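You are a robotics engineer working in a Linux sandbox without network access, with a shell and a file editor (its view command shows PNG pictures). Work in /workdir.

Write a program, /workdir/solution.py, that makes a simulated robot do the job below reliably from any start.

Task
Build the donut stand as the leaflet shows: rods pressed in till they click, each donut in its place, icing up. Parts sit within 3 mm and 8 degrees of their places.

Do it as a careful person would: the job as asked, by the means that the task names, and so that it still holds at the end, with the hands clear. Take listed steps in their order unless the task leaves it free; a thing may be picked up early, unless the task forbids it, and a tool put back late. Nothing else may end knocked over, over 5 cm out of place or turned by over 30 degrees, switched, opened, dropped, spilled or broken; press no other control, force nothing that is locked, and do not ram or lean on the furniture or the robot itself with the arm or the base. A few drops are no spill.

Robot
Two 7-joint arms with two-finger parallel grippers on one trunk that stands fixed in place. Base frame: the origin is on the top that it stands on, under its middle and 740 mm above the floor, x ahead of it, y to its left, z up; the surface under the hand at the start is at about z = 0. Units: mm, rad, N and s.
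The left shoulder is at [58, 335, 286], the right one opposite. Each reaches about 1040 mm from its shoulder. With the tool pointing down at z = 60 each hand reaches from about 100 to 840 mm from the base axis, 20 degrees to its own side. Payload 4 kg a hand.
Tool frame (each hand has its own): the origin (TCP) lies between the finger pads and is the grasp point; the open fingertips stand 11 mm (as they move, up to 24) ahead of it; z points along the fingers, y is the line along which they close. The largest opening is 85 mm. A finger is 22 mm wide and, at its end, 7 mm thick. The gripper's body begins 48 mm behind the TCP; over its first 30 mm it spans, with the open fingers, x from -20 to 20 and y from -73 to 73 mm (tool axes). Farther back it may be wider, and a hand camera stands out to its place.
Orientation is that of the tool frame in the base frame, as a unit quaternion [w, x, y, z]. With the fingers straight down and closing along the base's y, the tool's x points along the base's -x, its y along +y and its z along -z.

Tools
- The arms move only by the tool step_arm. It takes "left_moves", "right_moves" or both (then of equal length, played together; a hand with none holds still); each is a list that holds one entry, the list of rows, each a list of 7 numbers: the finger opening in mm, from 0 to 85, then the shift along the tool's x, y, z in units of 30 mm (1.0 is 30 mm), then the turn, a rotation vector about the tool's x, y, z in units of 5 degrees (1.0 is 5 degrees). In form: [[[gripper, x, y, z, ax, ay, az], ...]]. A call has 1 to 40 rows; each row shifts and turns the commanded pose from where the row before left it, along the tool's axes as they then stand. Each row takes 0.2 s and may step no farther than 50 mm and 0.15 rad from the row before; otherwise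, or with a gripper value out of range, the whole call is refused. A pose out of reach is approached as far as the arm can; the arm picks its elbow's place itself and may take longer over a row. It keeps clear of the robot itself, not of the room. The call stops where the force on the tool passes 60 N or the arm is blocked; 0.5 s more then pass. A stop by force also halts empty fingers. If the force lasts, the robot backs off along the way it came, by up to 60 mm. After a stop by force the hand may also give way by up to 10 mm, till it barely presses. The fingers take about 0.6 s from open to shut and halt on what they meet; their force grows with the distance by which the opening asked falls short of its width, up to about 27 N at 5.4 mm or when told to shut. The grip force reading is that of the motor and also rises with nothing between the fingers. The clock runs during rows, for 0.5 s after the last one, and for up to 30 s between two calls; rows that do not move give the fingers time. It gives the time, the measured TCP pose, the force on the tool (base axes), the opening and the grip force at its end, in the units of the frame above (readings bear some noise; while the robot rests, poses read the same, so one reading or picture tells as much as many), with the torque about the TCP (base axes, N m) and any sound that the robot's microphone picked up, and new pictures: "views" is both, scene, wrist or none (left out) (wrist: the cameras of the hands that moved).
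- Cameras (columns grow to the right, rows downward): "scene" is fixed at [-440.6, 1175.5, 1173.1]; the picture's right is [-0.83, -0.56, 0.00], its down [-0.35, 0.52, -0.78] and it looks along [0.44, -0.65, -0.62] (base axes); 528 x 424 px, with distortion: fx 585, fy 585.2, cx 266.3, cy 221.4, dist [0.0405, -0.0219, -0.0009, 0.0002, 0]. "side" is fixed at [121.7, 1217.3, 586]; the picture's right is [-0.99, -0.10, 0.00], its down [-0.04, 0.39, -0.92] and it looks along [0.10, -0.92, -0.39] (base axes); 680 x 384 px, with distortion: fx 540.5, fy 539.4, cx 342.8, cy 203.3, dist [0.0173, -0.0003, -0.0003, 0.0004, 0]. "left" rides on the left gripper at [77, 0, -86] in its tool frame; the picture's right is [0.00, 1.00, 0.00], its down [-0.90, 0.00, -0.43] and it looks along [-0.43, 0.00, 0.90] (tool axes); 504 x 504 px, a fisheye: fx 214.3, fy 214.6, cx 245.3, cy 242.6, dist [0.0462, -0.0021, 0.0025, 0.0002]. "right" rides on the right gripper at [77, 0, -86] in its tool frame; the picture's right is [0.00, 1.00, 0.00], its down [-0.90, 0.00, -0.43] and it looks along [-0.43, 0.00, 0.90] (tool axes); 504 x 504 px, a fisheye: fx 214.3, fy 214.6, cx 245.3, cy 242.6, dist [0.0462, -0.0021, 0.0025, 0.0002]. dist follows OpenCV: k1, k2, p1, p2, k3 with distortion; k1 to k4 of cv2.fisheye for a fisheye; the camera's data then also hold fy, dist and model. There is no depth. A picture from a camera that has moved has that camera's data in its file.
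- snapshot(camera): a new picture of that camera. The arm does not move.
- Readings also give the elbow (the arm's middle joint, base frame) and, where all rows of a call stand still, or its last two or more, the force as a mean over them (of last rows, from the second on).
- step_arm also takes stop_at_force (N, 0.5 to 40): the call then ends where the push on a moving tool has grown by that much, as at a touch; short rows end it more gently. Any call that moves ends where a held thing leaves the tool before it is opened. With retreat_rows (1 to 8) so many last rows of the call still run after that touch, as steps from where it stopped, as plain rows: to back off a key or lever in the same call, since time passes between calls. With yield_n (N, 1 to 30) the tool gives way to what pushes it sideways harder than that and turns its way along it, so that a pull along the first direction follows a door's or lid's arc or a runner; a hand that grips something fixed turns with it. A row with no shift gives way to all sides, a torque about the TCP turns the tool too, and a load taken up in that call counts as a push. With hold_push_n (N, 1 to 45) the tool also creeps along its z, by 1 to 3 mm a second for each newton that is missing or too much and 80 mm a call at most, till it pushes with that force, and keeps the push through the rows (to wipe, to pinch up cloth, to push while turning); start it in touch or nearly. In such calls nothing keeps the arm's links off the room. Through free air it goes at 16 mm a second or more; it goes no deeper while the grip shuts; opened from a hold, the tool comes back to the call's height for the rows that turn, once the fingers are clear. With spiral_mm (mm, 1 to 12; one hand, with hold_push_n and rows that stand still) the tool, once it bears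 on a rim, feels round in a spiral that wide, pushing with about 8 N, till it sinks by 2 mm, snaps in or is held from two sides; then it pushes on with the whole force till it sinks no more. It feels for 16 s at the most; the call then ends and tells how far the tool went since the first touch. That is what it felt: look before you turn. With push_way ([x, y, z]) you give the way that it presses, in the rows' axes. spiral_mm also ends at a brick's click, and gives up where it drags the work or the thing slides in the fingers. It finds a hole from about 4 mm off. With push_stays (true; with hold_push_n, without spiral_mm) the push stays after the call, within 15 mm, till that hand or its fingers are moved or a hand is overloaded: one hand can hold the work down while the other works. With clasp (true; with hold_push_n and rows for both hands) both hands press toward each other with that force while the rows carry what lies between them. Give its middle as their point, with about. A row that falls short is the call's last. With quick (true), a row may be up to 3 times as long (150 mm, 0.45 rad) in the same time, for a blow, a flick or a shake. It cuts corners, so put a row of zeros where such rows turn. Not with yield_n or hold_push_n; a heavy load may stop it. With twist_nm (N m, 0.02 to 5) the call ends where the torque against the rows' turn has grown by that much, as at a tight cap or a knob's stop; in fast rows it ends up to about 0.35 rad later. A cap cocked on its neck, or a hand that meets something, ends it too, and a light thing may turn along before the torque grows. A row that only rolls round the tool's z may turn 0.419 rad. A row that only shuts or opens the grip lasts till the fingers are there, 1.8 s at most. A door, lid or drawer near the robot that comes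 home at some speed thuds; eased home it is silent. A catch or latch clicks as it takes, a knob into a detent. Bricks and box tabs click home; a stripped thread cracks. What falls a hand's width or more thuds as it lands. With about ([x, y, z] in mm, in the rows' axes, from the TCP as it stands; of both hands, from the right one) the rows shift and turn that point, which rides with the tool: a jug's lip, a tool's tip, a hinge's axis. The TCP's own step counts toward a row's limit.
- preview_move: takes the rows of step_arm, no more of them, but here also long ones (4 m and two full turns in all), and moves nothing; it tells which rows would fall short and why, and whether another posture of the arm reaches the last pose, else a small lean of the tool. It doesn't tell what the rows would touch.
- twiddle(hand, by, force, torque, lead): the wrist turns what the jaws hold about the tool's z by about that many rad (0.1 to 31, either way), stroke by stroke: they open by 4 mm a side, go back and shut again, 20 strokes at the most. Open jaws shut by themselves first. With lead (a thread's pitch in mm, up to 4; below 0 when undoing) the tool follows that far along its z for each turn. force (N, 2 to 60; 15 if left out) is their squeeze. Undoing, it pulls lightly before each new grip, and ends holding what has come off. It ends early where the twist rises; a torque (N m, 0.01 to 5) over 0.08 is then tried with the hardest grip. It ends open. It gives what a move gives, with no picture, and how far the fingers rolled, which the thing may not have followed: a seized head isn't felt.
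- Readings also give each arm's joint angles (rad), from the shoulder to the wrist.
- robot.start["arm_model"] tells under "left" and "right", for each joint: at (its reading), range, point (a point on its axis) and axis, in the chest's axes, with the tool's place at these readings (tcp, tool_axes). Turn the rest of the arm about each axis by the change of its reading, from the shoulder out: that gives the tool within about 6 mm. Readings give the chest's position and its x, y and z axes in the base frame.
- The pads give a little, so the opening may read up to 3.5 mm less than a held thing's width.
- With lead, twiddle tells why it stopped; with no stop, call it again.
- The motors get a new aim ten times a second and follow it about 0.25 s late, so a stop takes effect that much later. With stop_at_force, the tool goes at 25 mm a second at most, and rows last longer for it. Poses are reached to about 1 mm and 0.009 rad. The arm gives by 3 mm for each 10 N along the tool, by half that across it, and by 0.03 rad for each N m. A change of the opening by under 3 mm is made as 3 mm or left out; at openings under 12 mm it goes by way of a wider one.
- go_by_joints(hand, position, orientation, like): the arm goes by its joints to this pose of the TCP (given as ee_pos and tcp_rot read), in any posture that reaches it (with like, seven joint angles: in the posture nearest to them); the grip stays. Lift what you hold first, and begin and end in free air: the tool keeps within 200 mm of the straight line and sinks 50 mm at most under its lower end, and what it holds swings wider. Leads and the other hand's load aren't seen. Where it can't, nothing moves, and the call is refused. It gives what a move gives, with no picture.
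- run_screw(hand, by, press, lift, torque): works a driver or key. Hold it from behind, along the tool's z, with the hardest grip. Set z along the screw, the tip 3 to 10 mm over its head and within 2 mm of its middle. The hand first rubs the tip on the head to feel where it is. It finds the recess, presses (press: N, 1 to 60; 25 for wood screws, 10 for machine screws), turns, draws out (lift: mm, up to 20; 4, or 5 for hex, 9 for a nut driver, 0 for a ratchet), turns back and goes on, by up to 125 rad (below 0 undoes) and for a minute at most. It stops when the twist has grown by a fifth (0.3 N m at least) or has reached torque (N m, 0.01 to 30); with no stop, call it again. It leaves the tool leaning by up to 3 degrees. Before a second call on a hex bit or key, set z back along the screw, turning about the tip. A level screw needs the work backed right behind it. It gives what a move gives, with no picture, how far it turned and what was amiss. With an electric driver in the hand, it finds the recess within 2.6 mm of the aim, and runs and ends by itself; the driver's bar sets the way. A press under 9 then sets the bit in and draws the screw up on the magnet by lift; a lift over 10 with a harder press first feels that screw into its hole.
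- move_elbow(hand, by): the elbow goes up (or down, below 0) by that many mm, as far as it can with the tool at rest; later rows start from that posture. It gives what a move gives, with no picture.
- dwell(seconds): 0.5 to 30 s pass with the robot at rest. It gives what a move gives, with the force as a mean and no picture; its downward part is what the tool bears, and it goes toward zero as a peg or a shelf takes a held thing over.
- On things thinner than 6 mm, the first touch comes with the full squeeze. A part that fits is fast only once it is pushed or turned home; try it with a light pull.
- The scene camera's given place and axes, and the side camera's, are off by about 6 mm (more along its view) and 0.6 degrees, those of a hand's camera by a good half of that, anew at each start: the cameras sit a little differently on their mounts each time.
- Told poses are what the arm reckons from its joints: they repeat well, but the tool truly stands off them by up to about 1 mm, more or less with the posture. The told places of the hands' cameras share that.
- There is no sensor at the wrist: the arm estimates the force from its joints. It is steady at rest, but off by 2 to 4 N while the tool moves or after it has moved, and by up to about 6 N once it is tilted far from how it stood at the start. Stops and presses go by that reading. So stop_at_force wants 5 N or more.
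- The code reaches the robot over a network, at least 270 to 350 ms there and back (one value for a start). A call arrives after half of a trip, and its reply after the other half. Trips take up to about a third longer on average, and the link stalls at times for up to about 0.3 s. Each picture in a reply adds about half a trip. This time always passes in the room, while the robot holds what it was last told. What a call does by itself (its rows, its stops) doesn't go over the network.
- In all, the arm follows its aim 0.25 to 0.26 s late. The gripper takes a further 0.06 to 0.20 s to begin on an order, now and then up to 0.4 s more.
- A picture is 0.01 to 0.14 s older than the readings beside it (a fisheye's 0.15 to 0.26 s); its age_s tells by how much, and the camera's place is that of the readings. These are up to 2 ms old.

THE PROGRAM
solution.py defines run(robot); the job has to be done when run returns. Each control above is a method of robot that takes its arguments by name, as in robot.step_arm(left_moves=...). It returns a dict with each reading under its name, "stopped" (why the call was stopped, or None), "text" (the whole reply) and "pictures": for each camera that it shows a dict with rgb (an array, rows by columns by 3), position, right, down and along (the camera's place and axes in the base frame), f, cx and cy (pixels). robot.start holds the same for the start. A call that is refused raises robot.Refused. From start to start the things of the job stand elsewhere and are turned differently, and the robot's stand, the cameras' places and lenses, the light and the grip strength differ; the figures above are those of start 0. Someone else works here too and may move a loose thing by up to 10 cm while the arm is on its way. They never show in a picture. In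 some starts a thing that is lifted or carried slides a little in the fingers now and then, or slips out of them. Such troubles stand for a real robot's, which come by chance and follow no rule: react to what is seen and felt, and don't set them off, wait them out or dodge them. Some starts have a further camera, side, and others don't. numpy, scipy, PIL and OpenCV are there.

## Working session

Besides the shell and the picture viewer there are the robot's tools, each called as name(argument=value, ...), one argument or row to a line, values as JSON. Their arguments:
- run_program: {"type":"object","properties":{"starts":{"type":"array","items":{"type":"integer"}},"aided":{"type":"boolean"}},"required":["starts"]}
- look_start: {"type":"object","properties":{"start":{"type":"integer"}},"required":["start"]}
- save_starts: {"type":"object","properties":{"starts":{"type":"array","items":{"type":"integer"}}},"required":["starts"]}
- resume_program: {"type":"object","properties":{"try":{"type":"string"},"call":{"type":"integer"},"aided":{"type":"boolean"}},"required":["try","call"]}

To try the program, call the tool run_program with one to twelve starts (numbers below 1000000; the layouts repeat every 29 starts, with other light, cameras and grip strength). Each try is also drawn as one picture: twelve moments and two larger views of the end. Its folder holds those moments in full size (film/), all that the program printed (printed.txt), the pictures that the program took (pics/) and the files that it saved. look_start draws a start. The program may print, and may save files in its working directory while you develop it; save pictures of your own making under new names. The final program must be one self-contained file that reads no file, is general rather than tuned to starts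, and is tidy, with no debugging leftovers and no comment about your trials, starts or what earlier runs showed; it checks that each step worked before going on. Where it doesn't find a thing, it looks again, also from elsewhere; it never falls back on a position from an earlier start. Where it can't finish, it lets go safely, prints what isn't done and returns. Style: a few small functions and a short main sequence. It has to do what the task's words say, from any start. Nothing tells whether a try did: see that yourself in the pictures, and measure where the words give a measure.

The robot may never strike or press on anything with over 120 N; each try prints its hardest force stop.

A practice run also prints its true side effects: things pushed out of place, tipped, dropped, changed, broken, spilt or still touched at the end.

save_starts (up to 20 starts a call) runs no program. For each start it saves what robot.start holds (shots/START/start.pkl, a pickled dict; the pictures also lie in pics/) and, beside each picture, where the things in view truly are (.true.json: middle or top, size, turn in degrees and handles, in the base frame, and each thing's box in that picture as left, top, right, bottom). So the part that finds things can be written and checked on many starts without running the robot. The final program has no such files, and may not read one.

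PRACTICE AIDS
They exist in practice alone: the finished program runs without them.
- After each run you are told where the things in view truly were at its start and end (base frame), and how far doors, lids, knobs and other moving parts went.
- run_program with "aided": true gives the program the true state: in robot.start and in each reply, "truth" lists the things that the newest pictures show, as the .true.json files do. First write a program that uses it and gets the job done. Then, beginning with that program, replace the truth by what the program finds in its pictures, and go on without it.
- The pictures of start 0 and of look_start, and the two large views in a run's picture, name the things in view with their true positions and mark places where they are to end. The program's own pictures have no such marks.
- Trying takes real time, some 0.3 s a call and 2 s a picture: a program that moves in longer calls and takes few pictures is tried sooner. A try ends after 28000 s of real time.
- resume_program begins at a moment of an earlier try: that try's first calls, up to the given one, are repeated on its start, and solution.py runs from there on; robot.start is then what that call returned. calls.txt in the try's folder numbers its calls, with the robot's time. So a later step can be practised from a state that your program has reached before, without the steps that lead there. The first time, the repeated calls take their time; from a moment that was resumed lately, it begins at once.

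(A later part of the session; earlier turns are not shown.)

```bash
cd /workdir; for d in runs/044*; do echo == $d; cat $d/log.txt | cut -c1-220 | tail -60; done; cat src/p9_main.py
```

```text
== runs/044_start1
#117 t298  . go_b l 259.9 369.7 329.9 F -0.5 0.7 0.3 w 85.30 0.10 -0.2 -0.3 -0.0 2.0 0.0 1.4 0.2 e693 
#118 t298 picture 22
#118 t298 base [1.08 0.26 -0.01] 0.96
#118 t298 rack [0.31 0.46 -0.22] 0.90
#118 t298 stock [338.28 -456.24 276.40] 18
#118 t298 names ['cho', 'cho', 'cho', 'str', 'str', 'van', 'van', 'van']
#119 t304  . go_b l 150.2 820.3 349.4 F -2.2 0.5 -0.7 w 85.30 0.00 -1.4 0.5 0.0 1.1 -0.0 1.6 0.2 e663 
#120 t307  . go_b r 400.2 -769.6 330.0 F -0.4 0.8 -0.4 w 66.80 0.00 -0.9 0.6 -0.0 0.9 0.0 1.6 0.9 e631 
#121 t307 picture 23
#122 t311  . go_b r 399.7 -349.7 330.6 F 1.2 -0.4 0.5 w 66.80 0.00 -0.1 0.1 -0.1 1.7 0.0 1.4 0.1 e705 
#123 t311 picture 24
#124 t316  . go_b r 149.9 -820.9 349.6 F 0.5 1.0 0.9 w 66.80 0.00 -1.4 0.5 0.0 1.1 -0.0 1.6 0.2 e664 
#125 t322  . go_b l 400.0 69.7 329.6 F 0.7 -0.6 -1.1 w 85.30 0.00 0.6 0.3 -0.0 1.4 0.0 1.4 -0.7 e690 
#126 t322 picture 25
#126 t322 base [1.08 0.26 -0.01] 0.96
#126 t322 rack [0.31 0.46 -0.22] 0.90
#126 t322 stock [338.28 -456.24 276.40] 18
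#126 t322 names ['cho', 'cho', 'cho', 'str', 'str', 'van', 'van', 'van']
#126 t322 TILTS {('str', (236.0, 222.0, 31.0), 90)}
#126 t322 STEP 0 chocolate
#126 t322 take chocolate left -42 54 260 0.78
#127 t326  . step l 400.2 70.1 329.4 F 0.6 -0.9 -0.9 w 67.20 0.10 0.6 0.3 -0.0 1.4 0.0 1.4 -0.7 e690 
#128 t332  . go_b l 132.2 201.4 244.8 F 0.5 0.1 -0.3 w 67.20 0.10 2.3 0.4 1.1 2.1 0.1 1.5 -2.5 e673 
#129 t332  . preview every row is in reach
#130 t334  . step l 132.8 201.5 89.9 F 0.6 1.9 0.2 w 67.20 0.20 2.0 0.8 0.8 2.3 -0.2 1.0 -2.4 e585 the left forearm leant on something, up to 5 N
#131 t335  . step l 132.7 201.4 100.3 F 0.2 2.2 -0.1 w 67.20 0.00 2.0 0.7 0.8 2.3 -0.2 1.0 -2.4 e594 
#132 t335 picture 26
#132 t335 ring 0.86 [-4.50 -1.50 0.00] [-4.76 -0.56 -0.01] 0.50
#133 t337  . step l 132.6 201.4 100.0 F 0.2 2.0 -0.1 w 67.20 0.10 2.0 0.7 0.8 2.3 -0.2 1.0 -2.4 e594 
#134 t338  . step l 127.9 200.3 85.6 F 0.0 2.5 1.5 w 67.20 0.00 2.0 0.8 0.7 2.3 -0.2 1.0 -2.5 e585 
#135 t339  . step l 127.5 200.6 70.3 F -1.2 0.4 1.0 w 67.20 0.10 1.9 0.8 0.7 2.3 -0.2 0.9 -2.5 e579 
#136 t341  . step l 128.1 200.1 30.0 F -0.9 1.2 1.0 w 67.20 0.10 1.8 0.9 0.5 2.2 -0.2 0.8 -2.6 e555 
#137 t341 picture 27
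#137 t341 ring 0.70 [1.50 1.50 0.00] [0.99 0.66 0.04] 0.29
#138 t344  . step l 128.1 200.0 30.2 F -0.9 1.2 1.5 w 49.60 0.90 1.8 0.9 0.5 2.2 -0.2 0.8 -2.6 e555 
#139 t345  . dwel l 128.1 200.0 30.2 F -0.8 1.1 1.5 w 49.60 1.40 1.8 0.9 0.5 2.2 -0.2 0.8 -2.6 e555 
#140 t347  . dwel l 128.1 200.0 30.3 F -0.8 1.2 1.5 w 49.60 0.90 1.8 0.9 0.5 2.2 -0.2 0.8 -2.6 e555 
#141 t348  . dwel l 128.1 200.0 30.2 F -1.1 1.0 1.4 w 49.60 1.30 1.8 0.9 0.5 2.2 -0.2 0.8 -2.6 e555 
#142 t350  . dwel l 128.1 200.0 30.2 F -0.9 1.0 1.6 w 49.60 1.00 1.8 0.9 0.5 2.2 -0.2 0.8 -2.6 e555 
#142 t350 felt 49 49.60 1.15
#142 t350 grip 49.60 1.00 [0.40 -0.55 -0.11]
#143 t352  . step l 127.6 200.9 55.7 F -1.3 0.2 1.2 w 49.60 1.00 1.9 0.8 0.5 2.3 -0.1 0.9 -2.6 e578 
#144 t353  . step l 127.9 200.8 90.5 F 0.5 0.7 -0.7 w 49.60 1.10 1.9 0.7 0.6 2.3 -0.1 1.0 -2.6 e607 
#145 t354  . step l 132.8 201.0 246.3 F 0.7 -0.2 -0.7 w 49.60 0.90 2.0 0.3 0.7 2.1 0.1 1.5 -2.7 e688 
#145 t354 TROUBLE its place is out of reach
#146 t355  . step l 133.0 201.2 290.3 F -0.1 0.7 0.0 w 49.60 1.20 2.0 0.2 0.7 2.0 0.2 1.6 -2.8 e698 
#146 t355 set 260 0.82
#147 t357  . go_b l 127.5 200.7 245.3 F -0.3 0.8 1.0 w 49.60 0.90 2.3 0.4 1.1 2.1 0.1 1.5 -2.6 e672 
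#148 t357  . preview every row is in reach
#149 t360  . step l 127.8 201.6 90.2 F -0.1 0.6 1.9 w 49.60 1.30 2.0 0.8 0.8 2.3 -0.2 1.0 -2.5 e587 
#150 t361  . step l 127.7 199.3 58.0 F -0.4 1.4 0.1 w 49.60 1.30 1.9 0.8 0.6 2.2 -0.2 0.9 -2.5 e571 
#151 t366  . step l 127.5 199.1 36.9 F -0.2 0.7 1.3 w 49.60 0.70 1.8 0.9 0.5 2.2 -0.2 0.8 -2.6 e559 
#152 t368  . step l 127.6 198.9 29.6 F 0.3 -0.5 1.7 w 49.60 1.30 1.8 0.9 0.5 2.2 -0.2 0.8 -2.6 e552 stopped in row 6 (left hand): the held thing left the tool
#153 t369  . step l 127.8 199.8 30.6 F 1.2 -0.7 0.6 w 49.60 0.50 1.8 0.9 0.5 2.2 -0.2 0.8 -2.6 e553 
#153 t369 tried [0.00 0.00 0.00] [0.22 0.22 -11.59] 12 [1.20 -0.70 0.60]
#154 t370  . step l 127.8 199.7 30.5 F 1.2 -0.7 0.9 w 67.60 0.10 1.8 0.9 0.5 2.2 -0.2 0.8 -2.6 e553 
#155 t372  . step l 127.7 199.9 45.7 F 0.0 1.3 1.1 w 67.60 0.00 1.9 0.8 0.5 2.2 -0.2 0.8 -2.6 e567 
#156 t373  . step l 127.6 199.8 90.5 F 1.0 0.5 -0.7 w 67.60 0.10 1.9 0.7 0.6 2.2 -0.1 1.0 -2.6 e605 
#157 t374  . step l 128.5 201.2 245.2 F 0.4 -0.6 -1.0 w 67.60 0.00 2.0 0.3 0.7 2.1 0.1 1.5 -2.7 e688 
#158 t385  . go_b l 149.8 820.6 349.6 F -0.5 0.6 0.6 w 67.60 0.00 -1.4 0.5 0.1 1.1 -0.0 1.6 0.2 e664 
== runs/044_start3
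#144 t330  . preview every row is in reach
#145 t332  . step l 332.2 18.5 42.1 F 1.7 -2.0 -0.7 w 48.90 1.70 1.1 0.7 -0.1 2.1 1.0 0.7 0.7 e607 stopped in row 3 (left hand): the held thing left the tool
#146 t333  . step l 332.0 18.7 41.8 F 1.8 -2.1 -0.6 w 66.80 0.00 1.1 0.7 -0.1 2.1 1.0 0.7 0.6 e606 
#147 t334  . step l 332.3 18.0 57.6 F 1.1 1.2 -3.9 w 66.80 0.00 1.1 0.7 -0.1 2.1 1.0 0.7 0.7 e616 
#148 t336  . step l 331.2 18.8 99.3 F 1.9 0.7 -2.4 w 66.80 0.00 1.1 0.6 -0.2 2.0 0.9 0.8 0.8 e640 
#149 t337  . step l 328.5 16.9 254.7 F 1.1 0.0 -2.2 w 66.80 0.00 1.0 0.3 -0.3 1.8 0.6 1.1 1.2 e688 
#150 t345  . go_b l 149.5 820.0 349.8 F 2.0 -0.6 -1.2 w 66.80 0.20 -1.4 0.5 0.0 1.1 -0.0 1.6 0.2 e664 
#151 t348  . go_b r 330.6 -619.6 330.3 F 0.6 -0.9 -0.8 w 67.60 0.00 -0.8 0.2 0.0 1.5 -0.0 1.4 0.8 e697 
#152 t348 picture 22
#153 t353  . go_b r 329.5 -199.8 330.2 F 1.2 -0.8 -0.4 w 67.60 0.10 0.2 -0.0 -0.3 1.8 -0.0 1.4 -0.4 e707 
#154 t353 picture 23
#155 t359  . go_b r 149.5 -820.5 350.1 F -0.1 -0.6 -0.4 w 67.60 0.00 -1.4 0.5 0.1 1.1 -0.0 1.6 0.2 e664 
#156 t364  . go_b l 329.9 219.7 330.4 F 2.3 0.7 -1.0 w 66.80 0.10 0.1 -0.0 -0.2 1.8 -0.0 1.4 -0.4 e706 
#157 t364 picture 24
#157 t364 base [0.20 -0.10 0.07] 1.00
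#157 t364 rack [-2.07 -0.59 -1.61] 0.91
#157 t364 stock [267.00 -630.94 272.00] 18
#157 t364 names ['cho', 'cho', 'cho', 'str', 'str', 'van', 'van', 'van']
#158 t370  . go_b l 149.7 820.0 349.3 F 2.7 -1.3 -1.8 w 66.80 0.10 -1.4 0.5 0.0 1.1 -0.0 1.6 0.2 e664 
#159 t373  . go_b r 259.8 -469.9 330.7 F 0.0 -0.5 -0.5 w 67.60 0.00 -0.6 -0.2 0.0 1.9 0.0 1.4 0.6 e701 
#160 t373 picture 25
#161 t379  . go_b r 259.8 -50.0 330.0 F 0.2 -1.4 -0.7 w 67.60 0.00 0.9 0.1 -0.0 1.7 0.0 1.4 -1.0 e705 
#162 t379 picture 26
#163 t387  . go_b r 149.6 -819.8 350.3 F -0.2 -0.4 -0.6 w 67.60 0.00 -1.4 0.4 0.0 1.1 -0.0 1.6 0.2 e665 
#164 t391  . go_b l 259.6 369.7 329.7 F 0.8 1.2 -2.1 w 66.80 0.00 -0.2 -0.3 -0.0 2.0 0.0 1.4 0.2 e693 
#165 t391 picture 27
#165 t391 base [1.00 0.35 -0.01] 1.00
#165 t391 rack [-2.07 -0.59 -1.61] 0.91
#165 t391 stock [267.00 -630.94 272.00] 18
#165 t391 names ['cho', 'cho', 'cho', 'str', 'str', 'van', 'van', 'van']
#166 t397  . go_b l 149.4 820.1 349.4 F 1.1 -2.3 -1.2 w 66.80 0.10 -1.4 0.5 0.0 1.1 -0.0 1.6 0.2 e664 
#167 t400  . go_b r 400.4 -770.1 329.3 F -0.7 -0.5 -1.0 w 67.60 0.10 -0.9 0.6 -0.0 0.9 0.0 1.6 0.9 e630 
#168 t400 picture 28
#169 t404  . go_b r 399.4 -349.5 330.6 F -0.1 -1.5 0.7 w 67.60 0.10 -0.1 0.1 -0.1 1.7 0.0 1.4 0.1 e705 
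#170 t404 picture 29
#171 t409  . go_b r 149.7 -819.8 349.8 F 1.0 -0.5 -0.4 w 67.60 0.00 -1.4 0.5 0.0 1.1 -0.0 1.6 0.2 e664 
#172 t415  . go_b l 399.9 69.9 329.7 F 2.0 0.7 0.9 w 66.80 0.00 0.6 0.3 -0.0 1.4 0.0 1.4 -0.7 e689 
#173 t415 picture 30
#173 t415 base [1.00 0.35 -0.01] 1.00
#173 t415 rack [-2.07 -0.59 -1.61] 0.91
#173 t415 stock [267.00 -630.94 272.00] 18
#173 t415 names ['cho', 'cho', 'cho', 'str', 'str', 'van', 'van', 'van']
#173 t415 TILTS {('str', (344.0, 24.0, 31.0), 90)}
#173 t415 STEP 0 chocolate
#173 t415 take chocolate left -48 54 0 0.88
#174 t420  . step l 400.1 70.1 330.0 F 1.9 0.7 0.6 w 66.80 0.10 0.6 0.3 -0.0 1.4 0.0 1.4 -0.7 e689 
#175 t429  . go_b l 249.6 14.6 244.4 F 0.8 -0.1 -2.6 w 66.80 0.20 0.3 0.8 -0.7 1.5 -0.2 1.6 2.3 e590 
#176 t429  . preview every row is in reach
#177 t431  . step l 250.0 15.1 89.4 F -1.4 -2.2 -0.3 w 66.80 0.10 0.3 1.0 -0.6 1.6 -0.1 1.3 2.4 e512 
#178 t432  . step l 250.6 13.9 99.9 F -0.5 0.4 -3.9 w 66.80 0.10 0.3 1.0 -0.6 1.6 -0.1 1.3 2.4 e518 
#179 t432 picture 31
#179 t432 ring 0.76 [-3.00 -1.50 0.00] [-3.34 -1.82 0.19] 0.56
#180 t434  . step l 249.9 15.0 99.9 F -0.4 -0.1 -3.2 w 66.80 0.10 0.3 1.0 -0.6 1.6 -0.1 1.3 2.4 e518 
#181 t435  . step l 246.4 13.1 84.0 F 0.6 -1.6 1.0 w 66.80 0.10 0.3 1.0 -0.6 1.6 -0.1 1.3 2.4 e508 
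#182 t436  . step l 246.4 12.4 69.7 F 0.3 -1.0 2.5 w 66.80 0.10 0.3 1.0 -0.6 1.6 -0.1 1.3 2.4 e498 
#183 t438  . step l 247.1 12.4 37.9 F 0.4 -0.4 -1.0 w 66.80 0.00 0.3 1.1 -0.6 1.6 -0.0 1.2 2.4 e477 stopped in row 5 (left hand): the force on the tool changed by as much as was asked
#183 t438 TROUBLE the fingers met something
#184 t440  . step l 247.1 12.5 220.6 F -1.4 0.6 -0.9 w 66.80 0.00 0.3 0.8 -0.7 1.5 -0.2 1.5 2.3 e581 
#185 t442  . step l 246.9 13.6 290.6 F -0.1 -0.4 -2.0 w 66.80 0.00 0.3 0.7 -0.7 1.4 -0.2 1.7 2.2 e606 
#186 t451  . go_b l 149.6 820.1 350.1 F -0.2 -0.4 -1.7 w 66.80 0.00 -1.4 0.5 0.0 1.1 -0.0 1.6 0.2 e665 
# ---------------------------------------------------------------- making mishaps good


def stand_back(bench):
    """Sets the load down where it lay, or in its place in the rack."""
    load, name = bench.load, bench.load.part.name
    home = bench.in_rack(name) if load.part.home else load.part
    way = carry(bench, home, load.grasp)
    if home.home:
        load.bring(home.foot + 60 * UP)
        bench.measure('rack', bench.look(load.arm))
        home = bench.in_rack(name)
    if home.kind == 'rod':
        touch_down(load, at(bench.rack, [home.home[0] + 16, home.home[1], RACK_TOP]))
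    thread(load, home.foot + 12 * UP, 17 if home.home else 12, above=16)
    release(bench)
    bench.loose.append(home)
    way.leave(load.arm)


def free_hand(bench):
    """Gets the working hand empty and above everything; a load that can't go back is let go where it touches down."""
    arm = bench.arms[bench.busy]
    try:
        arm.rise()
        if arm.load:
            bench.setbacks[bench.load.part.name, arm.side, bench.load.grasp.pitch] += 1
            stand_back(bench)
    except Trouble as trouble:
        print(f'Freeing the hand: {trouble}.')
        note('TROUBLE again', trouble)
        if arm.load:
            arm.sink(bench.load.foot()[2])
            release(bench)
        arm.rise()


def look_again(bench, name):
    """Finds the loose parts anew, and the base and the rack if they have been moved; gives the pictures."""
    for pictures in look_over(bench, bench.setbacks[name] // 2):
        for which, frame in (('base', bench.base), ('rack', bench.rack)):
            bench.measure(which, min(pictures, key=lambda picture: apart(picture.pose()[0], frame)), least=5)
        if take_stock(bench, pictures):
            break
    return pictures


def two_views(bench, spot, across):
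    """Two pictures from above a spot, one from either side of it."""
    def plan(side, yaw, height):
        turn = attitude(yaw)
        points = [spot + s * across - turn.apply([77, 0, height]) for s in (-70, 70)]
        gap = min(gap_at(point, turn, 85, bench.blocks()) for point in points)
        return min(best_posture(side, points, turn)[1], (gap - 25) / 50) - height / 1000, side, turn, points

    plans = itertools.starmap(plan, itertools.product(SIGN, ALL_ROUND, (165, 230)))
    _, side, turn, points = max(plans, key=lambda p: p[0])
    arm = bench.use(side)
    if not arm.jump(aloft(side, points[0], turn, 290), turn, points):
        raise Trouble('no hand gets above it')
    pictures = [arm.look() for point in points if arm.move(point)]
    arm.rise()
    return pictures


def meeting(cameras, points):
    """Where the sight lines from the cameras through the points meet."""
    across = [np.eye(3) - np.outer(sight, sight) for sight in unit(np.subtract(points, cameras))]
    return np.linalg.solve(sum(across), sum(plane @ camera for plane, camera in zip(across, cameras)))


def find_fallen_rod(bench, pictures, name):
    """The rod as it lies on the bench or leans on something, if it does."""
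    length, others = KIT[name][2], bench.built + [part for part in bench.loose if part.name != name]
    hints = [spot_bar(p.behind(others), length, np.array([270, p.pose()[0][1], 14]), 260) for p in pictures]
    for score, frame in sorted((hint for hint in hints if hint[0] > 0.33), key=lambda hint: -hint[0])[:2]:
        middle = at(frame, [0, 0, 14])
        views = two_views(bench, middle, spin(frame[2]).apply([0, 1, 0]))
        scores, (first, second) = zip(*(spot_bar_ends(view.behind(others), length, middle) for view in views))
        second = second if (first[1] - first[0]) @ (second[1] - second[0]) > 0 else second[::-1]
        foot, top = (meeting([view.pose()[0] for view in views], ends) for ends in zip(first, second))
        note('lies', score, frame, scores, foot, top, np.linalg.norm(top - foot))
        axis = unit((top - foot) * [1, 1, abs(top - foot)[2] > 11])
        if min(scores) > 0.45 and -40 < np.linalg.norm(top - foot) - length < 15 and abs(axis[2]) < 0.75:
            return Part(name, (foot + top - length * axis) / 2, bearing_of(axis), axis)
    return None


def turn_over(bench, donut):
    """Stands a donut on its rim on the tray, takes a new hold with the hand more upright, and tips it on from there."""
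    def headings(spot):
        return [way.heading for way in setting(arm.side, spot, upright, [], bench.blocks())]

    take(bench, donut)
    arm, pitch = bench.load.arm, bench.load.grasp.pitch
    middle = bench.load.inside + attitude(0, pitch).inv().apply(donut.height / 2 * UP)
    leaning, upright = (Grasp(p, [22, 0, 27] - attitude(0, p).apply(middle), donut.width, 13) for p in (pitch + 90, 12))
    free = [Part(donut.name, spot) for spot in bench.tray if all(apart(spot, part.foot) > 70 for part in bench.loose)]
    spot = max(free or [donut], key=lambda spot: len(headings(spot)))
    leaning.headings = headings(spot)
    way = carry(bench, spot, leaning)
    arm.move(way.low, 10)
    if not arm.rows_through([upright.pose(spot, way.heading)]):
        raise Trouble('there is no room to turn it over')
    arm.grip(leaning.opening)
    arm.glide(*upright.pose(spot, way.heading))
    shut_gently(arm)
    arm.glide(way.low, way.turn)
    release(bench)
    way.leave(arm)


def make_good(bench, name, place):
    """Looks again after a mishap. A fallen rod is stood back in the rack; else it is there, or loose in its bush."""
    pictures = look_again(bench, name)
    for donut in [part for part in bench.loose if part.name == 'dough'][:1]:
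        turn_over(bench, donut)
        look_again(bench, name)
    if KIT[name][0] == 'rod':
        standing = bench.in_rack(name) if bench.setbacks[name] % 2 else bench.goal(name, place)
        rod = find_fallen_rod(bench, pictures, name) or standing
        bench.loose = [rod if part.name == name else part for part in bench.loose]
        if rod.lying:
            take(bench, bench.in_rack(name))
            stand_back(bench)


# ---------------------------------------------------------------- the job


def do_step(bench, name, place):
    """Builds one part in; after a mishap it frees the hand, looks again and begins anew."""
    done = len(bench.built)
    for attempt in range(8):
        try:
            if attempt:
                make_good(bench, name, place)
            take(bench, bench.goal(name, place))
            build_in(bench, place)
        except Trouble as trouble:
            print(f'The {name} ({place}): {trouble}.')
            note('TROUBLE', trouble)
            bench.setbacks[name] += 1
            free_hand(bench)
        if len(bench.built) > done:
            return
    raise Trouble(f'the {name} could not be built in')


def run(robot):
    bench = Bench(robot)
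    try:
        survey(bench)
        for name, place in STEPS:
            do_step(bench, name, place)
    except Trouble as trouble:
        print(f'Stopped: {trouble}. Not done:', ', '.join(f'{n} ({p})' for n, p in STEPS[len(bench.built):]))
    else:
        print('The donut stand is built.')
    for arm in bench.arms.values():
        arm.park()
```

```bash
cd /workdir; cat src/p1_model.py src/p2_arm.py
```

```text
"""Builds the donut stand: rods, discs, donuts, finials and sign, in the leaflet's order."""
import collections
import functools
import itertools
from dataclasses import dataclass

import cv2
import numpy as np
from scipy.optimize import least_squares
from scipy.spatial.transform import Rotation as Rot

# ---------------------------------------------------------------- the kit (mm, degrees)

UP = np.array([0.0, 0.0, 1.0])
BASE_TOP, RACK_TOP, TRAY_TOP = 24.0, 20.0, 5.0
BUSHES = {'left': (-95, 16), 'middle': (0, 16), 'right': (95, 16)}
SLOT = (0, -51.1)
SEAT = 8.0
CAP_DEPTH, FIGURE_LEAN = 13.0, 9.5

# name: kind, width, height, place in the rack
KIT = {
    'short rod': ('rod', 8, 100, (-70, 64, 4)),
    'medium rod': ('rod', 8, 126, (0, 64, 4)),
    'long rod': ('rod', 8, 152, (70, 64, 4)),
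    'horseshoe': ('finial', 23, 65, (-70, -70, RACK_TOP)),
    'trophy': ('finial', 23, 65, (0, -70, RACK_TOP)),
    'rose': ('finial', 23, 65, (70, -70, RACK_TOP)),
    'sign': ('sign', 72, 37, (0, -120, 4)),
    'disc': ('disc', 56, 11, None),
    'chocolate': ('donut', 54, 26, None),
    'strawberry': ('donut', 54, 26, None),
    'vanilla': ('donut', 54, 26, None),
    'dough': ('donut', 54, 26, None),  # any donut that lies icing down
}
STEPS = [
    ('medium rod', 'left'), ('long rod', 'middle'), ('short rod', 'right'),
    ('disc', 'left'), ('disc', 'middle'), ('disc', 'right'),
    ('strawberry', 'left'), ('chocolate', 'middle'), ('vanilla', 'right'),
    ('vanilla', 'left'), ('strawberry', 'middle'), ('chocolate', 'right'),
    ('chocolate', 'left'), ('vanilla', 'middle'), ('strawberry', 'middle'),
    ('rose', 'right'), ('horseshoe', 'left'), ('trophy', 'middle'),
    ('sign', 'slot'),
]


class Trouble(Exception):
    """A step did not go as it should."""


class Slipped(Trouble):
    """The load has left the fingers."""


class Part:
    """A part of the kit; foot is the middle of its underside, axis the way from there to its top."""

    def __init__(self, name, foot, yaw=0.0, axis=UP):
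        self.name, self.foot, self.yaw, self.axis = name, foot, yaw, axis
        self.kind, self.width, self.height, self.home = KIT[name]
        self.is_ring, self.lying = self.kind in ('disc', 'donut'), axis[2] < 0.75

    def along(self, share):
        return self.foot + share * self.height * self.axis

    def axes(self, heading):
        """Its own axes, turned about its z by the heading."""
        tilt = np.arccos(self.axis[2]) * spin(bearing_of(self.axis)).apply([0, 1, 0])
        return Rot.from_rotvec(tilt) * spin(self.yaw + heading)

    def blocks(self):
        """Upright rounded boxes round it: x, y, yaw, half length, half width, radius, top."""
        if self.axis[2] < 1:
            top = max(self.foot[2], self.along(1)[2]) + 4
            return [(*self.along(0.5)[:2], bearing_of(self.axis), apart(self.foot, self.along(0.5)), 0, self.width / 2, top)]
        x, y, z = self.foot
        if self.kind == 'sign':
            return [(x, y, self.yaw, 36, 3, 0, z + self.height)]
        if self.kind == 'finial':
            return [(x, y, 0, 0, 0, 11.5, z + 22), (x, y, self.yaw, 21, 7, 0, z + self.height)]
        if self.kind == 'donut':
            return [(x, y, 0, 0, 0, 27, z + 19), (x, y, 0, 0, 0, 21, z + self.height)]
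        return [(x, y, 0, 0, 0, self.width / 2, z + self.height)]

    def shells(self):
        """Point sets whose convex hulls hold it."""
        for x, y, yaw, length, width, radius, top in self.blocks():
            rim = circle(radius + 2, 12) + np.sign(circle(1, 12)) * [length, width, 0]
            yield at((x, y, yaw), [*(rim + self.foot[2] * UP), *(rim + top * UP)])


def spin(yaw):
    return Rot.from_euler('z', yaw, degrees=True)


def at(frame, points):
    """Points given in a frame (x, y, yaw) on the table, in the robot's base frame."""
    return spin(frame[2]).apply(np.array(points, float)) + [frame[0], frame[1], 0]


def within(frame, points):
    """The reverse of at."""
    return spin(-frame[2]).apply(points - np.array([frame[0], frame[1], 0]))


def circle(radius, count=24):
    return radius * spin((np.arange(count)[:, None] + 0.5) * 360 / count).apply([1, 0, 0])


def bearing_of(way):
    return np.degrees(np.arctan2(way[1], way[0]))


def unit(v):
    return v / np.linalg.norm(v, axis=-1, keepdims=True)


def apart(a, b):
    return float(np.hypot(a[0] - b[0], a[1] - b[1]))


# ---------------------------------------------------------------- arms

SIGN = {'left': 1, 'right': -1}
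UPPER_ARM, FOREARM, WRIST_TO_TCP = 421.0, 314.0, 309.5
TOUCH, CREEP = 6.0, 1.2  # the force that counts as a touch, and the stride in which one is felt for


def attitude(yaw, pitch=0.0):
    """Fingers down, the camera facing along yaw; a pitch below 0 brings the camera on top."""
    return Rot.from_euler('ZY', [yaw, -pitch], degrees=True) * Rot.from_quat([0, 1, 0, 0])


def heading_of(turn):
    return bearing_of(turn.apply([0, 1, 0])) - 90


def posture(side, point, turn, swivel=0.0):
    """Joint angles for a tool pose, the elbow swivelled from on top, and their room to their ends."""
    def zyz(m):
        return np.arctan2(m[1, 2], m[0, 2]), np.arccos(np.clip(m[2, 2], -1, 1)), np.arctan2(m[2, 1], -m[2, 0])

    s = SIGN[side]
    wrist = point - WRIST_TO_TCP * turn.apply(UP) - [60, 330 * s, 286]
    span, bearing = np.linalg.norm(wrist), np.arctan2(wrist[1], wrist[0])
    elbow = np.arccos(np.clip((span ** 2 - UPPER_ARM ** 2 - FOREARM ** 2) / (2 * UPPER_ARM * FOREARM), -1, 1))
    lift = np.arccos(wrist[2] / span) - np.arcsin(min(1, FOREARM * np.sin(elbow) / span))
    upper = Rot.from_rotvec(swivel * wrist / span) * Rot.from_euler('ZY', [bearing, lift])
    a, b, c = zyz(upper.as_matrix()) if swivel else (bearing, lift, 0.0)
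    if abs(c) > np.pi / 2:
        a, b, c = a - np.pi * np.sign(a), -b, c - np.pi * np.sign(c)
    roll, flex, twist = zyz(((upper * Rot.from_euler('y', elbow)).inv() * turn * spin(180)).as_matrix())
    room = min((span - 247) / 80, (728 - span) / 60, 2.0 - flex, flex - 0.3, 2.5 - abs(roll),
               2.85 - abs(twist), 2.0 - abs(bearing), (np.hypot(*wrist[:2]) - 150) / 100)
    return [-s * a, b, s * c, elbow, s * roll, flex, s * twist], room


def fingertip(opening):
    """How far the fingertips stand ahead of the TCP."""
    return np.interp(opening, [0, 25, 55, 72, 85], [24, 23.5, 20, 15.5, 11])


def box(x0, x1, y0, y1, z0, z1):
    """Points on a box's surface."""
    ticks = [np.linspace(a, b, int((b - a) / 7) + 2) for a, b in ((x0, x1), (y0, y1), (z0, z1))]
    grid = np.stack(np.meshgrid(*ticks), -1).reshape(-1, 3)
    return grid[((grid == grid.min(0)) | (grid == grid.max(0))).any(1)]


def gripper(opening):
    """The gripper's pieces, as points in the tool frame."""
    half, tip = opening / 2, fingertip(opening)
    knee, root = np.array([0, half + 30, tip - 40]), np.array([0, 66, -68])
    outer = np.vstack([box(-14, 14, -14, 0, -3, 0) + p for p in np.linspace(knee, root, 8)])
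    inner = np.vstack([box(-19, 19, 0, 10, -3, 0) + p for p in np.linspace([0, half + 3, tip - 38], [0, 12, -70], 8)])
    finger = [box(-11, 11, half, half + 9, tip - 37, tip), outer, inner]
    return finger + [p * [1, -1, 1] for p in finger] + [box(-20, 20, -36, 36, -78, -48),
                                                        box(-32, 32, -42, 42, -100, -78)]


@functools.cache
def hull(opening):
    """Points all over the hand, its camera and the wrist, in the tool frame."""
    wrist = [circle(38 if z > -150 else 48, 30) + z * UP for z in range(-100, -330, -10)]
    return np.vstack([*gripper(opening), *wrist, box(-56, -30, -22, 22, -120, -80), box(66, 97, -14, 14, -112, -80),
                      box(38, 70, -10, 10, -122, -102), box(35, 85, -45, 45, -165, -135)])


def clearance(points, blocks):
    """The least distance of the points from the blocks."""
    blocks = np.array(blocks, float)
    blocks = blocks[np.hypot(*(blocks[:, :2] - points[0, :2]).T) - blocks[:, 3:6].sum(1) < 330]
    x, y, yaw, length, width, radius, top = blocks.T[..., None]
    dx, dy, c, s = points[:, 0] - x, points[:, 1] - y, np.cos(np.radians(yaw)), np.sin(np.radians(yaw))
    beside = np.hypot(np.maximum(abs(dx * c + dy * s) - length, 0), np.maximum(abs(dy * c - dx * s) - width, 0))
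    return np.maximum(beside - radius, points[:, 2] - top).min(initial=100)


def best_posture(side, points, turn):
    """The posture at the first point that keeps most room at all of them, and that room."""
    best = None, -np.inf
    for swivel in (0.0, 0.45, -0.45):
        found = [posture(side, point, turn, swivel) for point in points]
        room = min(0.45, *(r for _, r in found)) - 0.1 * abs(swivel)
        if room > best[1]:
            best = found[0][0], room
        if room > 0.35:
            break
    return best


def aloft(side, point, turn, height):
    """The point raised to travel height, and drawn toward the shoulder if it is far out."""
    high = np.array([point[0], point[1], max(height, point[2])])
    wrist = high - WRIST_TO_TCP * turn.apply(UP) - [60, 330 * SIGN[side], 286]
    excess = np.hypot(*wrist[:2]) - np.sqrt(650 ** 2 - wrist[2] ** 2)
    return high - max(0, excess) * unit(wrist * [1, 1, 0])


class Arm:
    """One arm: its last readings, the pose that it was last told, and its camera's mounting error."""

    def __init__(self, robot, side):
        self.robot, self.side, self.clicks, self.load = robot, side, 0, None
        self.read(robot.start)
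        self.aim, self.facing, self.opening = self.point, self.turn, 85.0
        self.mounting = np.zeros(6)

    def read(self, reply):
        w, x, y, z = reply[f'{self.side}_tcp_rot']
        self.point, self.turn = np.array(reply[f'{self.side}_ee_pos'], float), Rot.from_quat([x, y, z, w])
        self.width, self.squeeze = reply[f'{self.side}_gripper_width'], reply[f'{self.side}_finger_force']
        self.force = np.array(reply[f'{self.side}_wrist_force'], float)
        self.clicks += any(line.startswith('heard') and 'snap' in line for line in reply['text'].splitlines())

    def rest(self):
        """Waits a moment; gives the grip force."""
        self.read(self.robot.dwell(seconds=0.8))
        return self.squeeze

    def holds(self):
        """Whether the fingers bear on something; a doubtful reading is taken again at rest."""
        return (self.squeeze > 0.4 or any(self.rest() > 0.4 for _ in range(3))) and self.width > 3

    def settle(self, reply, point, turn):
        """Notes where a call toward a pose has left the hand, and that its load is still there; gives any stop."""
        self.read(reply)
        way, stop = point - self.aim, reply['stopped'] or 'out of reach' * ('out of reach' in reply['text'])
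        if "row's line" in stop:
            point = self.aim + way * np.clip((self.point - self.aim) @ way / (way @ way), 0, 1)
        elif stop:
            point, turn = self.point, self.turn
        self.aim, self.facing = point, turn
        if self.load and not self.load.is_there():
            self.load = None
            raise Slipped('it slipped out of the fingers')
        return stop

    def moves(self, rows):
        return {f'{self.side}_moves': [[[float(v) for v in (self.opening, *row)] for row in rows]]}

    def step(self, rows, point, turn, **feel):
        return self.settle(self.robot.step_arm(**self.moves(rows), **feel), point, turn)

    def move(self, point, stride=40, **feel):
        """Goes straight to the point; tells whether it got there, rather than to a touch that was asked for."""
        for _ in range(4):
            way = self.facing.inv().apply(point - self.aim)
            count = int(np.clip(np.ceil(np.linalg.norm(way) / stride), 1, 40))
            stop = self.step([[*way / count / 30, 0, 0, 0]] * count, point, self.facing, **feel)
            if 'left the tool' not in stop:
                break
        if stop and "row's line" not in stop:
            raise Trouble(f'the {self.side} hand did not get to {point.round()} ({stop})')
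        return not stop

    def face(self, turn):
        """Turns the tool a little, on the spot."""
        way = (self.facing.inv() * turn).as_rotvec(degrees=True)
        count = int(np.linalg.norm(way) / 8) + 1
        self.step([[0, 0, 0, *way / count / 5]] * count, self.aim, turn)

    def sink(self, by):
        """Goes straight down, creeping at the end; tells whether it got there, rather than to a touch."""
        end = self.aim - by * UP
        return ((by < 20 or self.move(end + 8 * UP, 10, stop_at_force=TOUCH))
                and self.move(end, CREEP, stop_at_force=TOUCH))

    def grip(self, *openings):
        """Moves the fingers through the openings in turn."""
        self.opening, self.load = openings[-1], None
        rows = [[float(opening)] + [0.0] * 6 for opening in (*openings, self.opening, self.opening)]
        self.settle(self.robot.step_arm(**{f'{self.side}_moves': [rows]}), self.aim, self.facing)

    def swing(self, point, turn, onward=(), choosy=True):
        """Goes through free air by the joints, into a posture that also suits the onward points."""
        x, y, z, w = turn.as_quat().tolist()
        wish = {'like': [float(q) for q in best_posture(self.side, [point, *onward], turn)[0]]} if choosy else {}
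        try:
            reply = self.robot.go_by_joints(hand=self.side, position=point.tolist(), orientation=[w, x, y, z], **wish)
        except self.robot.Refused:
            return False
        return not self.settle(reply, point, turn)

    def rows_through(self, poses):
        """The rows that lead through the poses, or none if the arm would fall short of one."""
        rows = [[*r.inv().apply(q - p) / 30, *(r.inv() * t).as_rotvec(True) / 5]
                for (p, r), (q, t) in itertools.pairwise([(self.aim, self.facing), *poses])]
        fine = len(rows) <= 40 and 'every row is in reach' in self.robot.preview_move(**self.moves(rows))['text']
        return rows if fine else []

    def reaches(self, points):
        way = [point for start, end in itertools.pairwise([self.aim, *points])
               for point in np.linspace(start, end, int(np.linalg.norm(end - start) / 30) + 2)[1:]]
        return not way or bool(self.rows_through([(point, self.facing) for point in way]))

    def glide(self, point, turn, onward=()):
        """Goes straight through free air, turning whichever way round keeps the onward points in reach too."""
        short = (heading_of(turn) - heading_of(self.facing) + 180) % 360 - 180
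        for yaw in (short, short - np.copysign(360, short)):
            lean = ((spin(yaw) * self.facing).inv() * turn).as_rotvec(degrees=True)
            count = int(max(np.linalg.norm(point - self.aim) / 45, (abs(yaw) + np.linalg.norm(lean)) / 8)) + 1
            poses = [(self.aim + s * (point - self.aim), spin(s * yaw) * self.facing * Rot.from_rotvec(s * lean, True))
                     for s in np.linspace(0, 1, count + 1)[1:]]
            if rows := self.rows_through(poses + [(p, turn) for p in onward]):
                return not self.step(rows[:count], point, turn)
        return False

    def jump(self, point, turn, onward=()):
        """Gets to a pose from which the onward points are in reach, if need be by a detour; tells whether it did."""
        front = np.array([420.0, 280.0 * SIGN[self.side], 380.0]), attitude(180)
        ways = self.swing, self.glide, self.swing, self.glide, functools.partial(self.swing, choosy=False)
        for attempt, go in enumerate(ways):
            if attempt > 1 and not self.swing(*front):
                self.glide(*front)
            if go(point, turn, onward) and self.reaches(onward):
                return True
        return False

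    def rise(self):
        """Goes up to where the hand is above everything."""
        if self.aim[2] < 220:
            self.move(np.array([*self.aim[:2], 220]))
        self.move(aloft(self.side, self.aim, self.facing, 290))

    def park(self):
        spot = np.array([150.0, 820.0 * SIGN[self.side], 350.0])
        if np.linalg.norm(self.point - spot) > 20:
            self.jump(spot, attitude(-110 * SIGN[self.side]))

    def look(self):
        return Picture(self.robot.snapshot(camera=self.side)['pictures'][self.side], self)
```

```bash
cd /workdir; cat src/p6_plan.py src/p7_job.py
```

```text
# ---------------------------------------------------------------- choosing how to take and set a part

ROBOT_BLOCKS = [(0, 0, 0, 0, 0, 58, 80), (-20, 0, 0, 95, 34, 0, 110), (-100, 0, 0, 100, 0, 25, 2000),
                (60, 330, 0, 0, 0, 56, 400), (60, -330, 0, 0, 0, 56, 400)]
ALL_ROUND = tuple(range(0, 360, 20))
FINIAL_PITCHES = (0, -12, 12, -24, 24, -34)


@dataclass
class Grasp:
    """A way to hold a part. The offset leads from its foot to the TCP, with x along the camera's heading."""
    pitch: float
    offset: np.ndarray
    width: float
    slack: float
    headings: tuple = ALL_ROUND
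    cost: float = 0.0

    @property
    def opening(self):
        return min(85, self.width + self.slack)

    def pose(self, part, heading):
        """The TCP and the tool's turn at the part; for a lying rod, heading 180 makes the other end its foot."""
        if part.lying and heading:
            part, heading = Part(part.name, part.along(1), part.yaw + 180, -part.axis), 0
        return part.foot + part.axes(heading).apply(self.offset), part.axes(heading) * attitude(0, self.pitch)


@dataclass
class Approach:
    """A vertical way down to a part or its place: from top by clear to low."""
    cost: float
    heading: float
    turn: Rot
    top: np.ndarray
    clear: np.ndarray
    low: np.ndarray

    def reached_by(self, arm):
        """Brings the hand to clear, if it can go on from there."""
        return arm.jump(self.top, self.turn, [self.clear, self.low]) and arm.move(self.clear)

    def leave(self, arm):
        """Takes the hand straight up, and on to the top."""
        arm.move(np.array([*arm.aim[:2], self.clear[2]]))
        arm.move(self.top)


def tip_offset(pitch, width, above, along=0.0):
    """The offset that brings the pads' lowest corners so far above the part's foot."""
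    lean = np.radians(abs(pitch))
    return np.array([along - pitch / 7, 0, above + fingertip(width) * np.cos(lean) + 11 * np.sin(lean)])


def grasps(part):
    if part.lying:
        return [Grasp(p, [2.5, 0, part.height / 2 + shift] - attitude(0, p).apply([-11, 0, 24]), 8, 14,
                      cost=abs(p - 45) / 40 + abs(shift) / 30) for p in (45, 55, 35) for shift in (0, -15, 15)]
    if part.kind == 'rod':
        return [Grasp(p, part.height * UP - attitude(0, p).apply([-0.6 * p, 0, -43]), 8, 30, cost=abs(p) / 20)
                for p in (0, -10, 10, -20, 20)]
    if part.kind == 'finial':
        return [Grasp(p, tip_offset(p, 23, 4), 23, 14, (askew, 180 + askew), abs(p) / 50 + abs(askew) / 60)
                for p in FINIAL_PITCHES for askew in (0, -12, 12, -22, 22)]
    if part.kind == 'sign':
        faces = [Grasp(p, tip_offset(p, 6, 25, -np.sign(p) * end), 6, 10, (0, 180))
                 for p, end in ((14, 29), (20, 29), (20, 22), (26, 22), (32, 15), (35, 18)) for p in (p, -p)]
        return faces + [Grasp(p, tip_offset(p, 72, 26), 72, 13, (90, 270)) for p in (12, 20, 30, 36, -30, -38)]
    costs = {-48: 0, -42: 0.2} if part.name == 'dough' else {-36: 0, -28: 0.1, 0: 0.2, -15: 0.3}
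    return [Grasp(p, tip_offset(p, part.width, 2 if part.kind == 'disc' else 3), part.width, 13, cost=cost)
            for p, cost in costs.items()]


def gap_at(point, turn, opening, blocks, free_to=0.0):
    """How far the hand stays from the blocks and from the leaflet that leans at the back, behind free_to."""
    points = point + turn.apply(hull(opening))
    leaflet = 0.85 * (max(435, free_to) + 0.6 * points[:, 2] - points[:, 0])
    return min(clearance(points, blocks), leaflet[points[:, 2] < 275].min(initial=100))


def approach(side, part, grasp, heading, blocks):
    """The approach to the part from a heading, or None where the arm or the hand has no room."""
    low, turn = grasp.pose(part, heading)
    tops = [(apart(block, low), block[6]) for block in blocks if block[6] < 300] + [(0, part.along(1)[2])]
    clear = low + UP * max(60, max(top for distance, top in tops if distance < 130) + 15 - part.foot[2])
    top = aloft(side, clear, turn, max(160, *(top for _, top in tops)) + 60 + grasp.offset[2])
    room = best_posture(side, [top, clear, low], turn)[1]
    other_arm = (85, -480 * SIGN[side], 0, 10, 150, 75, 2000)
    free_to = max(part.foot[0], part.along(1)[0]) + min(part.width / 2, 27)
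    gap = gap_at(low, turn, grasp.opening, [*blocks, other_arm], free_to) if room > -0.04 else 0
    return Approach(6 / (gap + 1) + 0.15 / (room + 0.1), heading, turn, top, clear, low) if gap > 1.5 else None


def let_go_early(goal, grasp, rod):
    """How far above its place a ring must be let go, so that the rod does not reach the hand."""
    points = grasp.offset + attitude(0, grasp.pitch).apply(hull(grasp.width))
    roof = points[np.hypot(points[:, 0], points[:, 1]) < 8, 2].min(initial=500)
    return max(0.0, rod.foot[2] + rod.height + 6 - roof - goal.foot[2])


def setting(side, goal, grasp, built, blocks):
    """The approaches to a part's place."""
    rods = [part for part in built if part.kind == 'rod' and apart(part.foot, goal.foot) < 10]
    early = let_go_early(goal, grasp, rods[0]) if goal.is_ring and rods else 0
    raised = Part(goal.name, goal.foot + early * UP, goal.yaw)
    ways = [way for heading in grasp.headings if (way := approach(side, raised, grasp, heading, blocks))]
    for way in ways:
        way.cost += early / 25
    return ways


def turning_cost(part, taken, set_down):
    """Finials must keep their front; the sign reads the same from both sides."""
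    return 0 if taken == set_down else {'finial': np.inf, 'sign': 3}.get(part.kind, 0)


# ---------------------------------------------------------------- the bench


class Bench:
    """What is known of the bench: the base, the rack, the loose parts and those that are built in."""

    def __init__(self, robot):
        self.arms = {side: Arm(robot, side) for side in SIGN}
        self.base = self.rack = self.busy = self.load = None
        self.loose, self.built, self.fences, self.tray = [], [], [], []
        self.setbacks = collections.Counter()

    def use(self, side):
        """Gives the arm, with the other out of its way."""
        if self.busy != side:
            self.arms['left' if side == 'right' else 'right'].park()
        self.busy = side
        return self.arms[side]

    def blocks(self, without=None):
        """What the hand has to keep clear of, as it goes for a part."""
        parts = [part for part in self.loose + self.built if part is not without]
        slabs = [(*self.base, 144, 67, 0, BASE_TOP), (*at(self.rack, [0, -25, 0])[:2], self.rack[2], 104, 114, 0, RACK_TOP)]
        slabs = [slab for slab in slabs if without and max(without.along(0.5)[2], self.floor(without.foot)) < slab[6]]
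        return ROBOT_BLOCKS + self.fences + slabs + [block for part in parts for block in part.blocks()]

    def look(self, arm, without=None):
        """A picture in which what the parts hide is marked."""
        return arm.look().behind(part for part in self.loose + self.built if part is not without)

    def floor(self, place):
        """The height of what a ring lies on."""
        for frame, edge in ((self.rack, RACK_EDGE), (self.base, BASE_EDGE)):
            local, corners = within(frame, place), edge[:, 0]
            if (local > corners.min(0))[:2].all() and (local < corners.max(0))[:2].all():
                return corners[0, 2]
        return TRAY_TOP if not self.tray or min(apart(place, spot) for spot in self.tray) < 62 else 0.0

    def in_rack(self, name):
        return Part(name, at(self.rack, KIT[name][3]), self.rack[2])

    def goal(self, name, place):
        """The part as it is to sit."""
        kind = KIT[name][0]
        foot = at(self.base, [*BUSHES.get(place, SLOT), SEAT if kind in ('rod', 'sign') else BASE_TOP])
        pile = [part for part in self.built if apart(part.foot, foot) < 10]
        if kind == 'finial':
            foot[2] = pile[0].foot[2] + pile[0].height - CAP_DEPTH
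        elif kind in ('disc', 'donut'):
            foot[2] += sum(part.height for part in pile[1:])
        return Part(name, foot, self.base[2])

    def measure(self, which, picture, least=0.0):
        """Measures the base or the rack anew, with what stands on it; tells whether it was found.

        A shift of less than the least is put down to the picture."""
        old, in_rack = getattr(self, which), [part for part in self.loose if part.home and not part.lying]
        riders, *ways = (self.built, fit_base, spot_base) if which == 'base' else (in_rack, fit_rack, spot_rack)
        frame, share = locate(picture, old, *ways)
        note(which, frame - old, share)
        if share > 0.45 and apart(frame, old) >= least:
            for part in riders:
                part.foot, part.yaw = at(frame, within(old, part.foot)), part.yaw + frame[2] - old[2]
            setattr(self, which, frame)
        return share > 0.45


def calibration_views(bench, side):
    """Poses above the base from well spread headings, as pairs of a high and a low point."""
    middle, chosen = at(bench.base, [0, 0, BASE_TOP]), []
    for pitch, count in ((0, 3), (-30, 2)):
        views = []
        for yaw in range(0, 360, 15):
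            turn = attitude(yaw, pitch)
            low = aloft(side, middle - turn.apply([50, 0, 110]), turn, 0)
            high = aloft(side, low, turn, 250)
            if (turn.inv().apply(middle - low)[0] > 20 and best_posture(side, [high, low], turn)[1] > 0.1
                    and min(gap_at(p, turn, 85, bench.blocks()) for p in (low, (low + high) / 2)) > 20):
                views.append((yaw, turn, high, low))
        chosen += max(itertools.combinations(views, min(count, len(views))), key=lambda group: min(
            (abs((a[0] - b[0] + 180) % 360 - 180) for a, b in itertools.combinations(group, 2)), default=0))
    return chosen


def calibrate_arm(bench, side):
    arm, pictures, poses = bench.use(side), [], []
    for _, turn, high, low in calibration_views(bench, side):
        if not (arm.swing(high, turn, [low]) and arm.reaches([low])):
            continue
        for point in ([high, low] if not pictures else [low]):
            arm.move(point)
            picture = arm.look()
            frame = spot_base(picture, bench.base, 120)[1]
            pose, share = fit(picture, [(BRASS_EDGE, BLUE, 1)], [*frame, 0], [4, 4, 2, 4])
            if share > 0.6:
                pictures.append(picture)
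                poses.append(pose)
        arm.move(high)
    if len(pictures) > 1:
        arm.mounting[:], bench.base = calibrate(pictures, poses)
    note('calibrated', side, len(pictures), arm.mounting, bench.base)


def look_over(bench, first=0):
    """Pictures of the whole bench from high above: each time round there are more, from other places."""
    pictures = []
    for x, shift in np.roll([(330, 0), (260, 150), (400, -150)], -first, 0):
        for side, y in (('right', -620), ('right', -200), ('left', 220)):
            arm = bench.use(side)
            if arm.jump(np.array([x, y + shift, 330.0]), attitude(180)):
                pictures.append(arm.look().behind(bench.built))
        yield pictures


def clearest(spot, pictures):
    return max((spot(p, [270, p.pose()[0][1]], 260) for p in pictures), key=lambda found: found[0])


def find_rings(bench, pictures, name):
    """The discs or donuts of a kind that are not yet built in, each as seen from nearest above."""
    floor, rise = (RACK_TOP, 11) if name == 'disc' else (TRAY_TOP, 21)
    found = []
    for picture in pictures:
        camera = picture.pose()[0]
        for score, place in spot_rings(picture, name, np.array([270, camera[1], floor + rise]), 300):
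            ground = bench.floor(place)
            place = camera + (place - camera) * (ground + rise - camera[2]) / (place[2] - camera[2])
            found += [(score - apart(place, camera) / 1500, place - rise * UP)] if score > 0.47 else []
    parts = []
    for _, foot in sorted(found, key=lambda f: -f[0]):
        if all(apart(foot, part.foot) > 40 for part in parts):
            parts.append(Part(name, foot))
    return parts[:3 - sum(part.name == name for part in bench.built)]


def take_stock(bench, pictures):
    """Finds the loose parts anew; tells whether all are there."""
    done = [part.name for part in bench.built]
    bench.loose = [bench.in_rack(name) for name, (*_, home) in KIT.items() if home and name not in done]
    for name in ('disc' if done.count('disc') < 3 else 'dough', 'chocolate', 'strawberry', 'vanilla'):
        bench.loose += find_rings(bench, pictures, name)
    note('stock', bench.rack, len(bench.loose) + len(bench.built))
    return len(bench.loose) + len(bench.built) == len(STEPS)


def survey(bench):
    """Finds everything from high above and calibrates both cameras on the base."""
    for arm in bench.arms.values():
        arm.rise()
    for pictures in look_over(bench):
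        (base_score, bench.base), (rack_score, bench.rack) = (clearest(s, pictures) for s in (spot_base, spot_rack))
        note('survey', base_score, rack_score)
        if take_stock(bench, pictures) and base_score > 0.5 and rack_score > 0.75:
            break
    if base_score < 0.4 or rack_score < 0.6:
        raise Trouble('the base or the rack is not to be seen')
    left = max(part.foot[1] for part in bench.loose)
    right = at(bench.rack, RACK_EDGE[:, 0])[:, 1].min()
    bench.fences = [(300, left + 295, 0, 500, 200, 0, 100), (300, right - 230, 0, 500, 200, 0, 70)]
    for side in SIGN:
        calibrate_arm(bench, side)
    bench.rack = clearest(spot_rack, pictures)[1]
    take_stock(bench, pictures)
    bench.tray = [part.foot for part in bench.loose if part.kind == 'donut']
```

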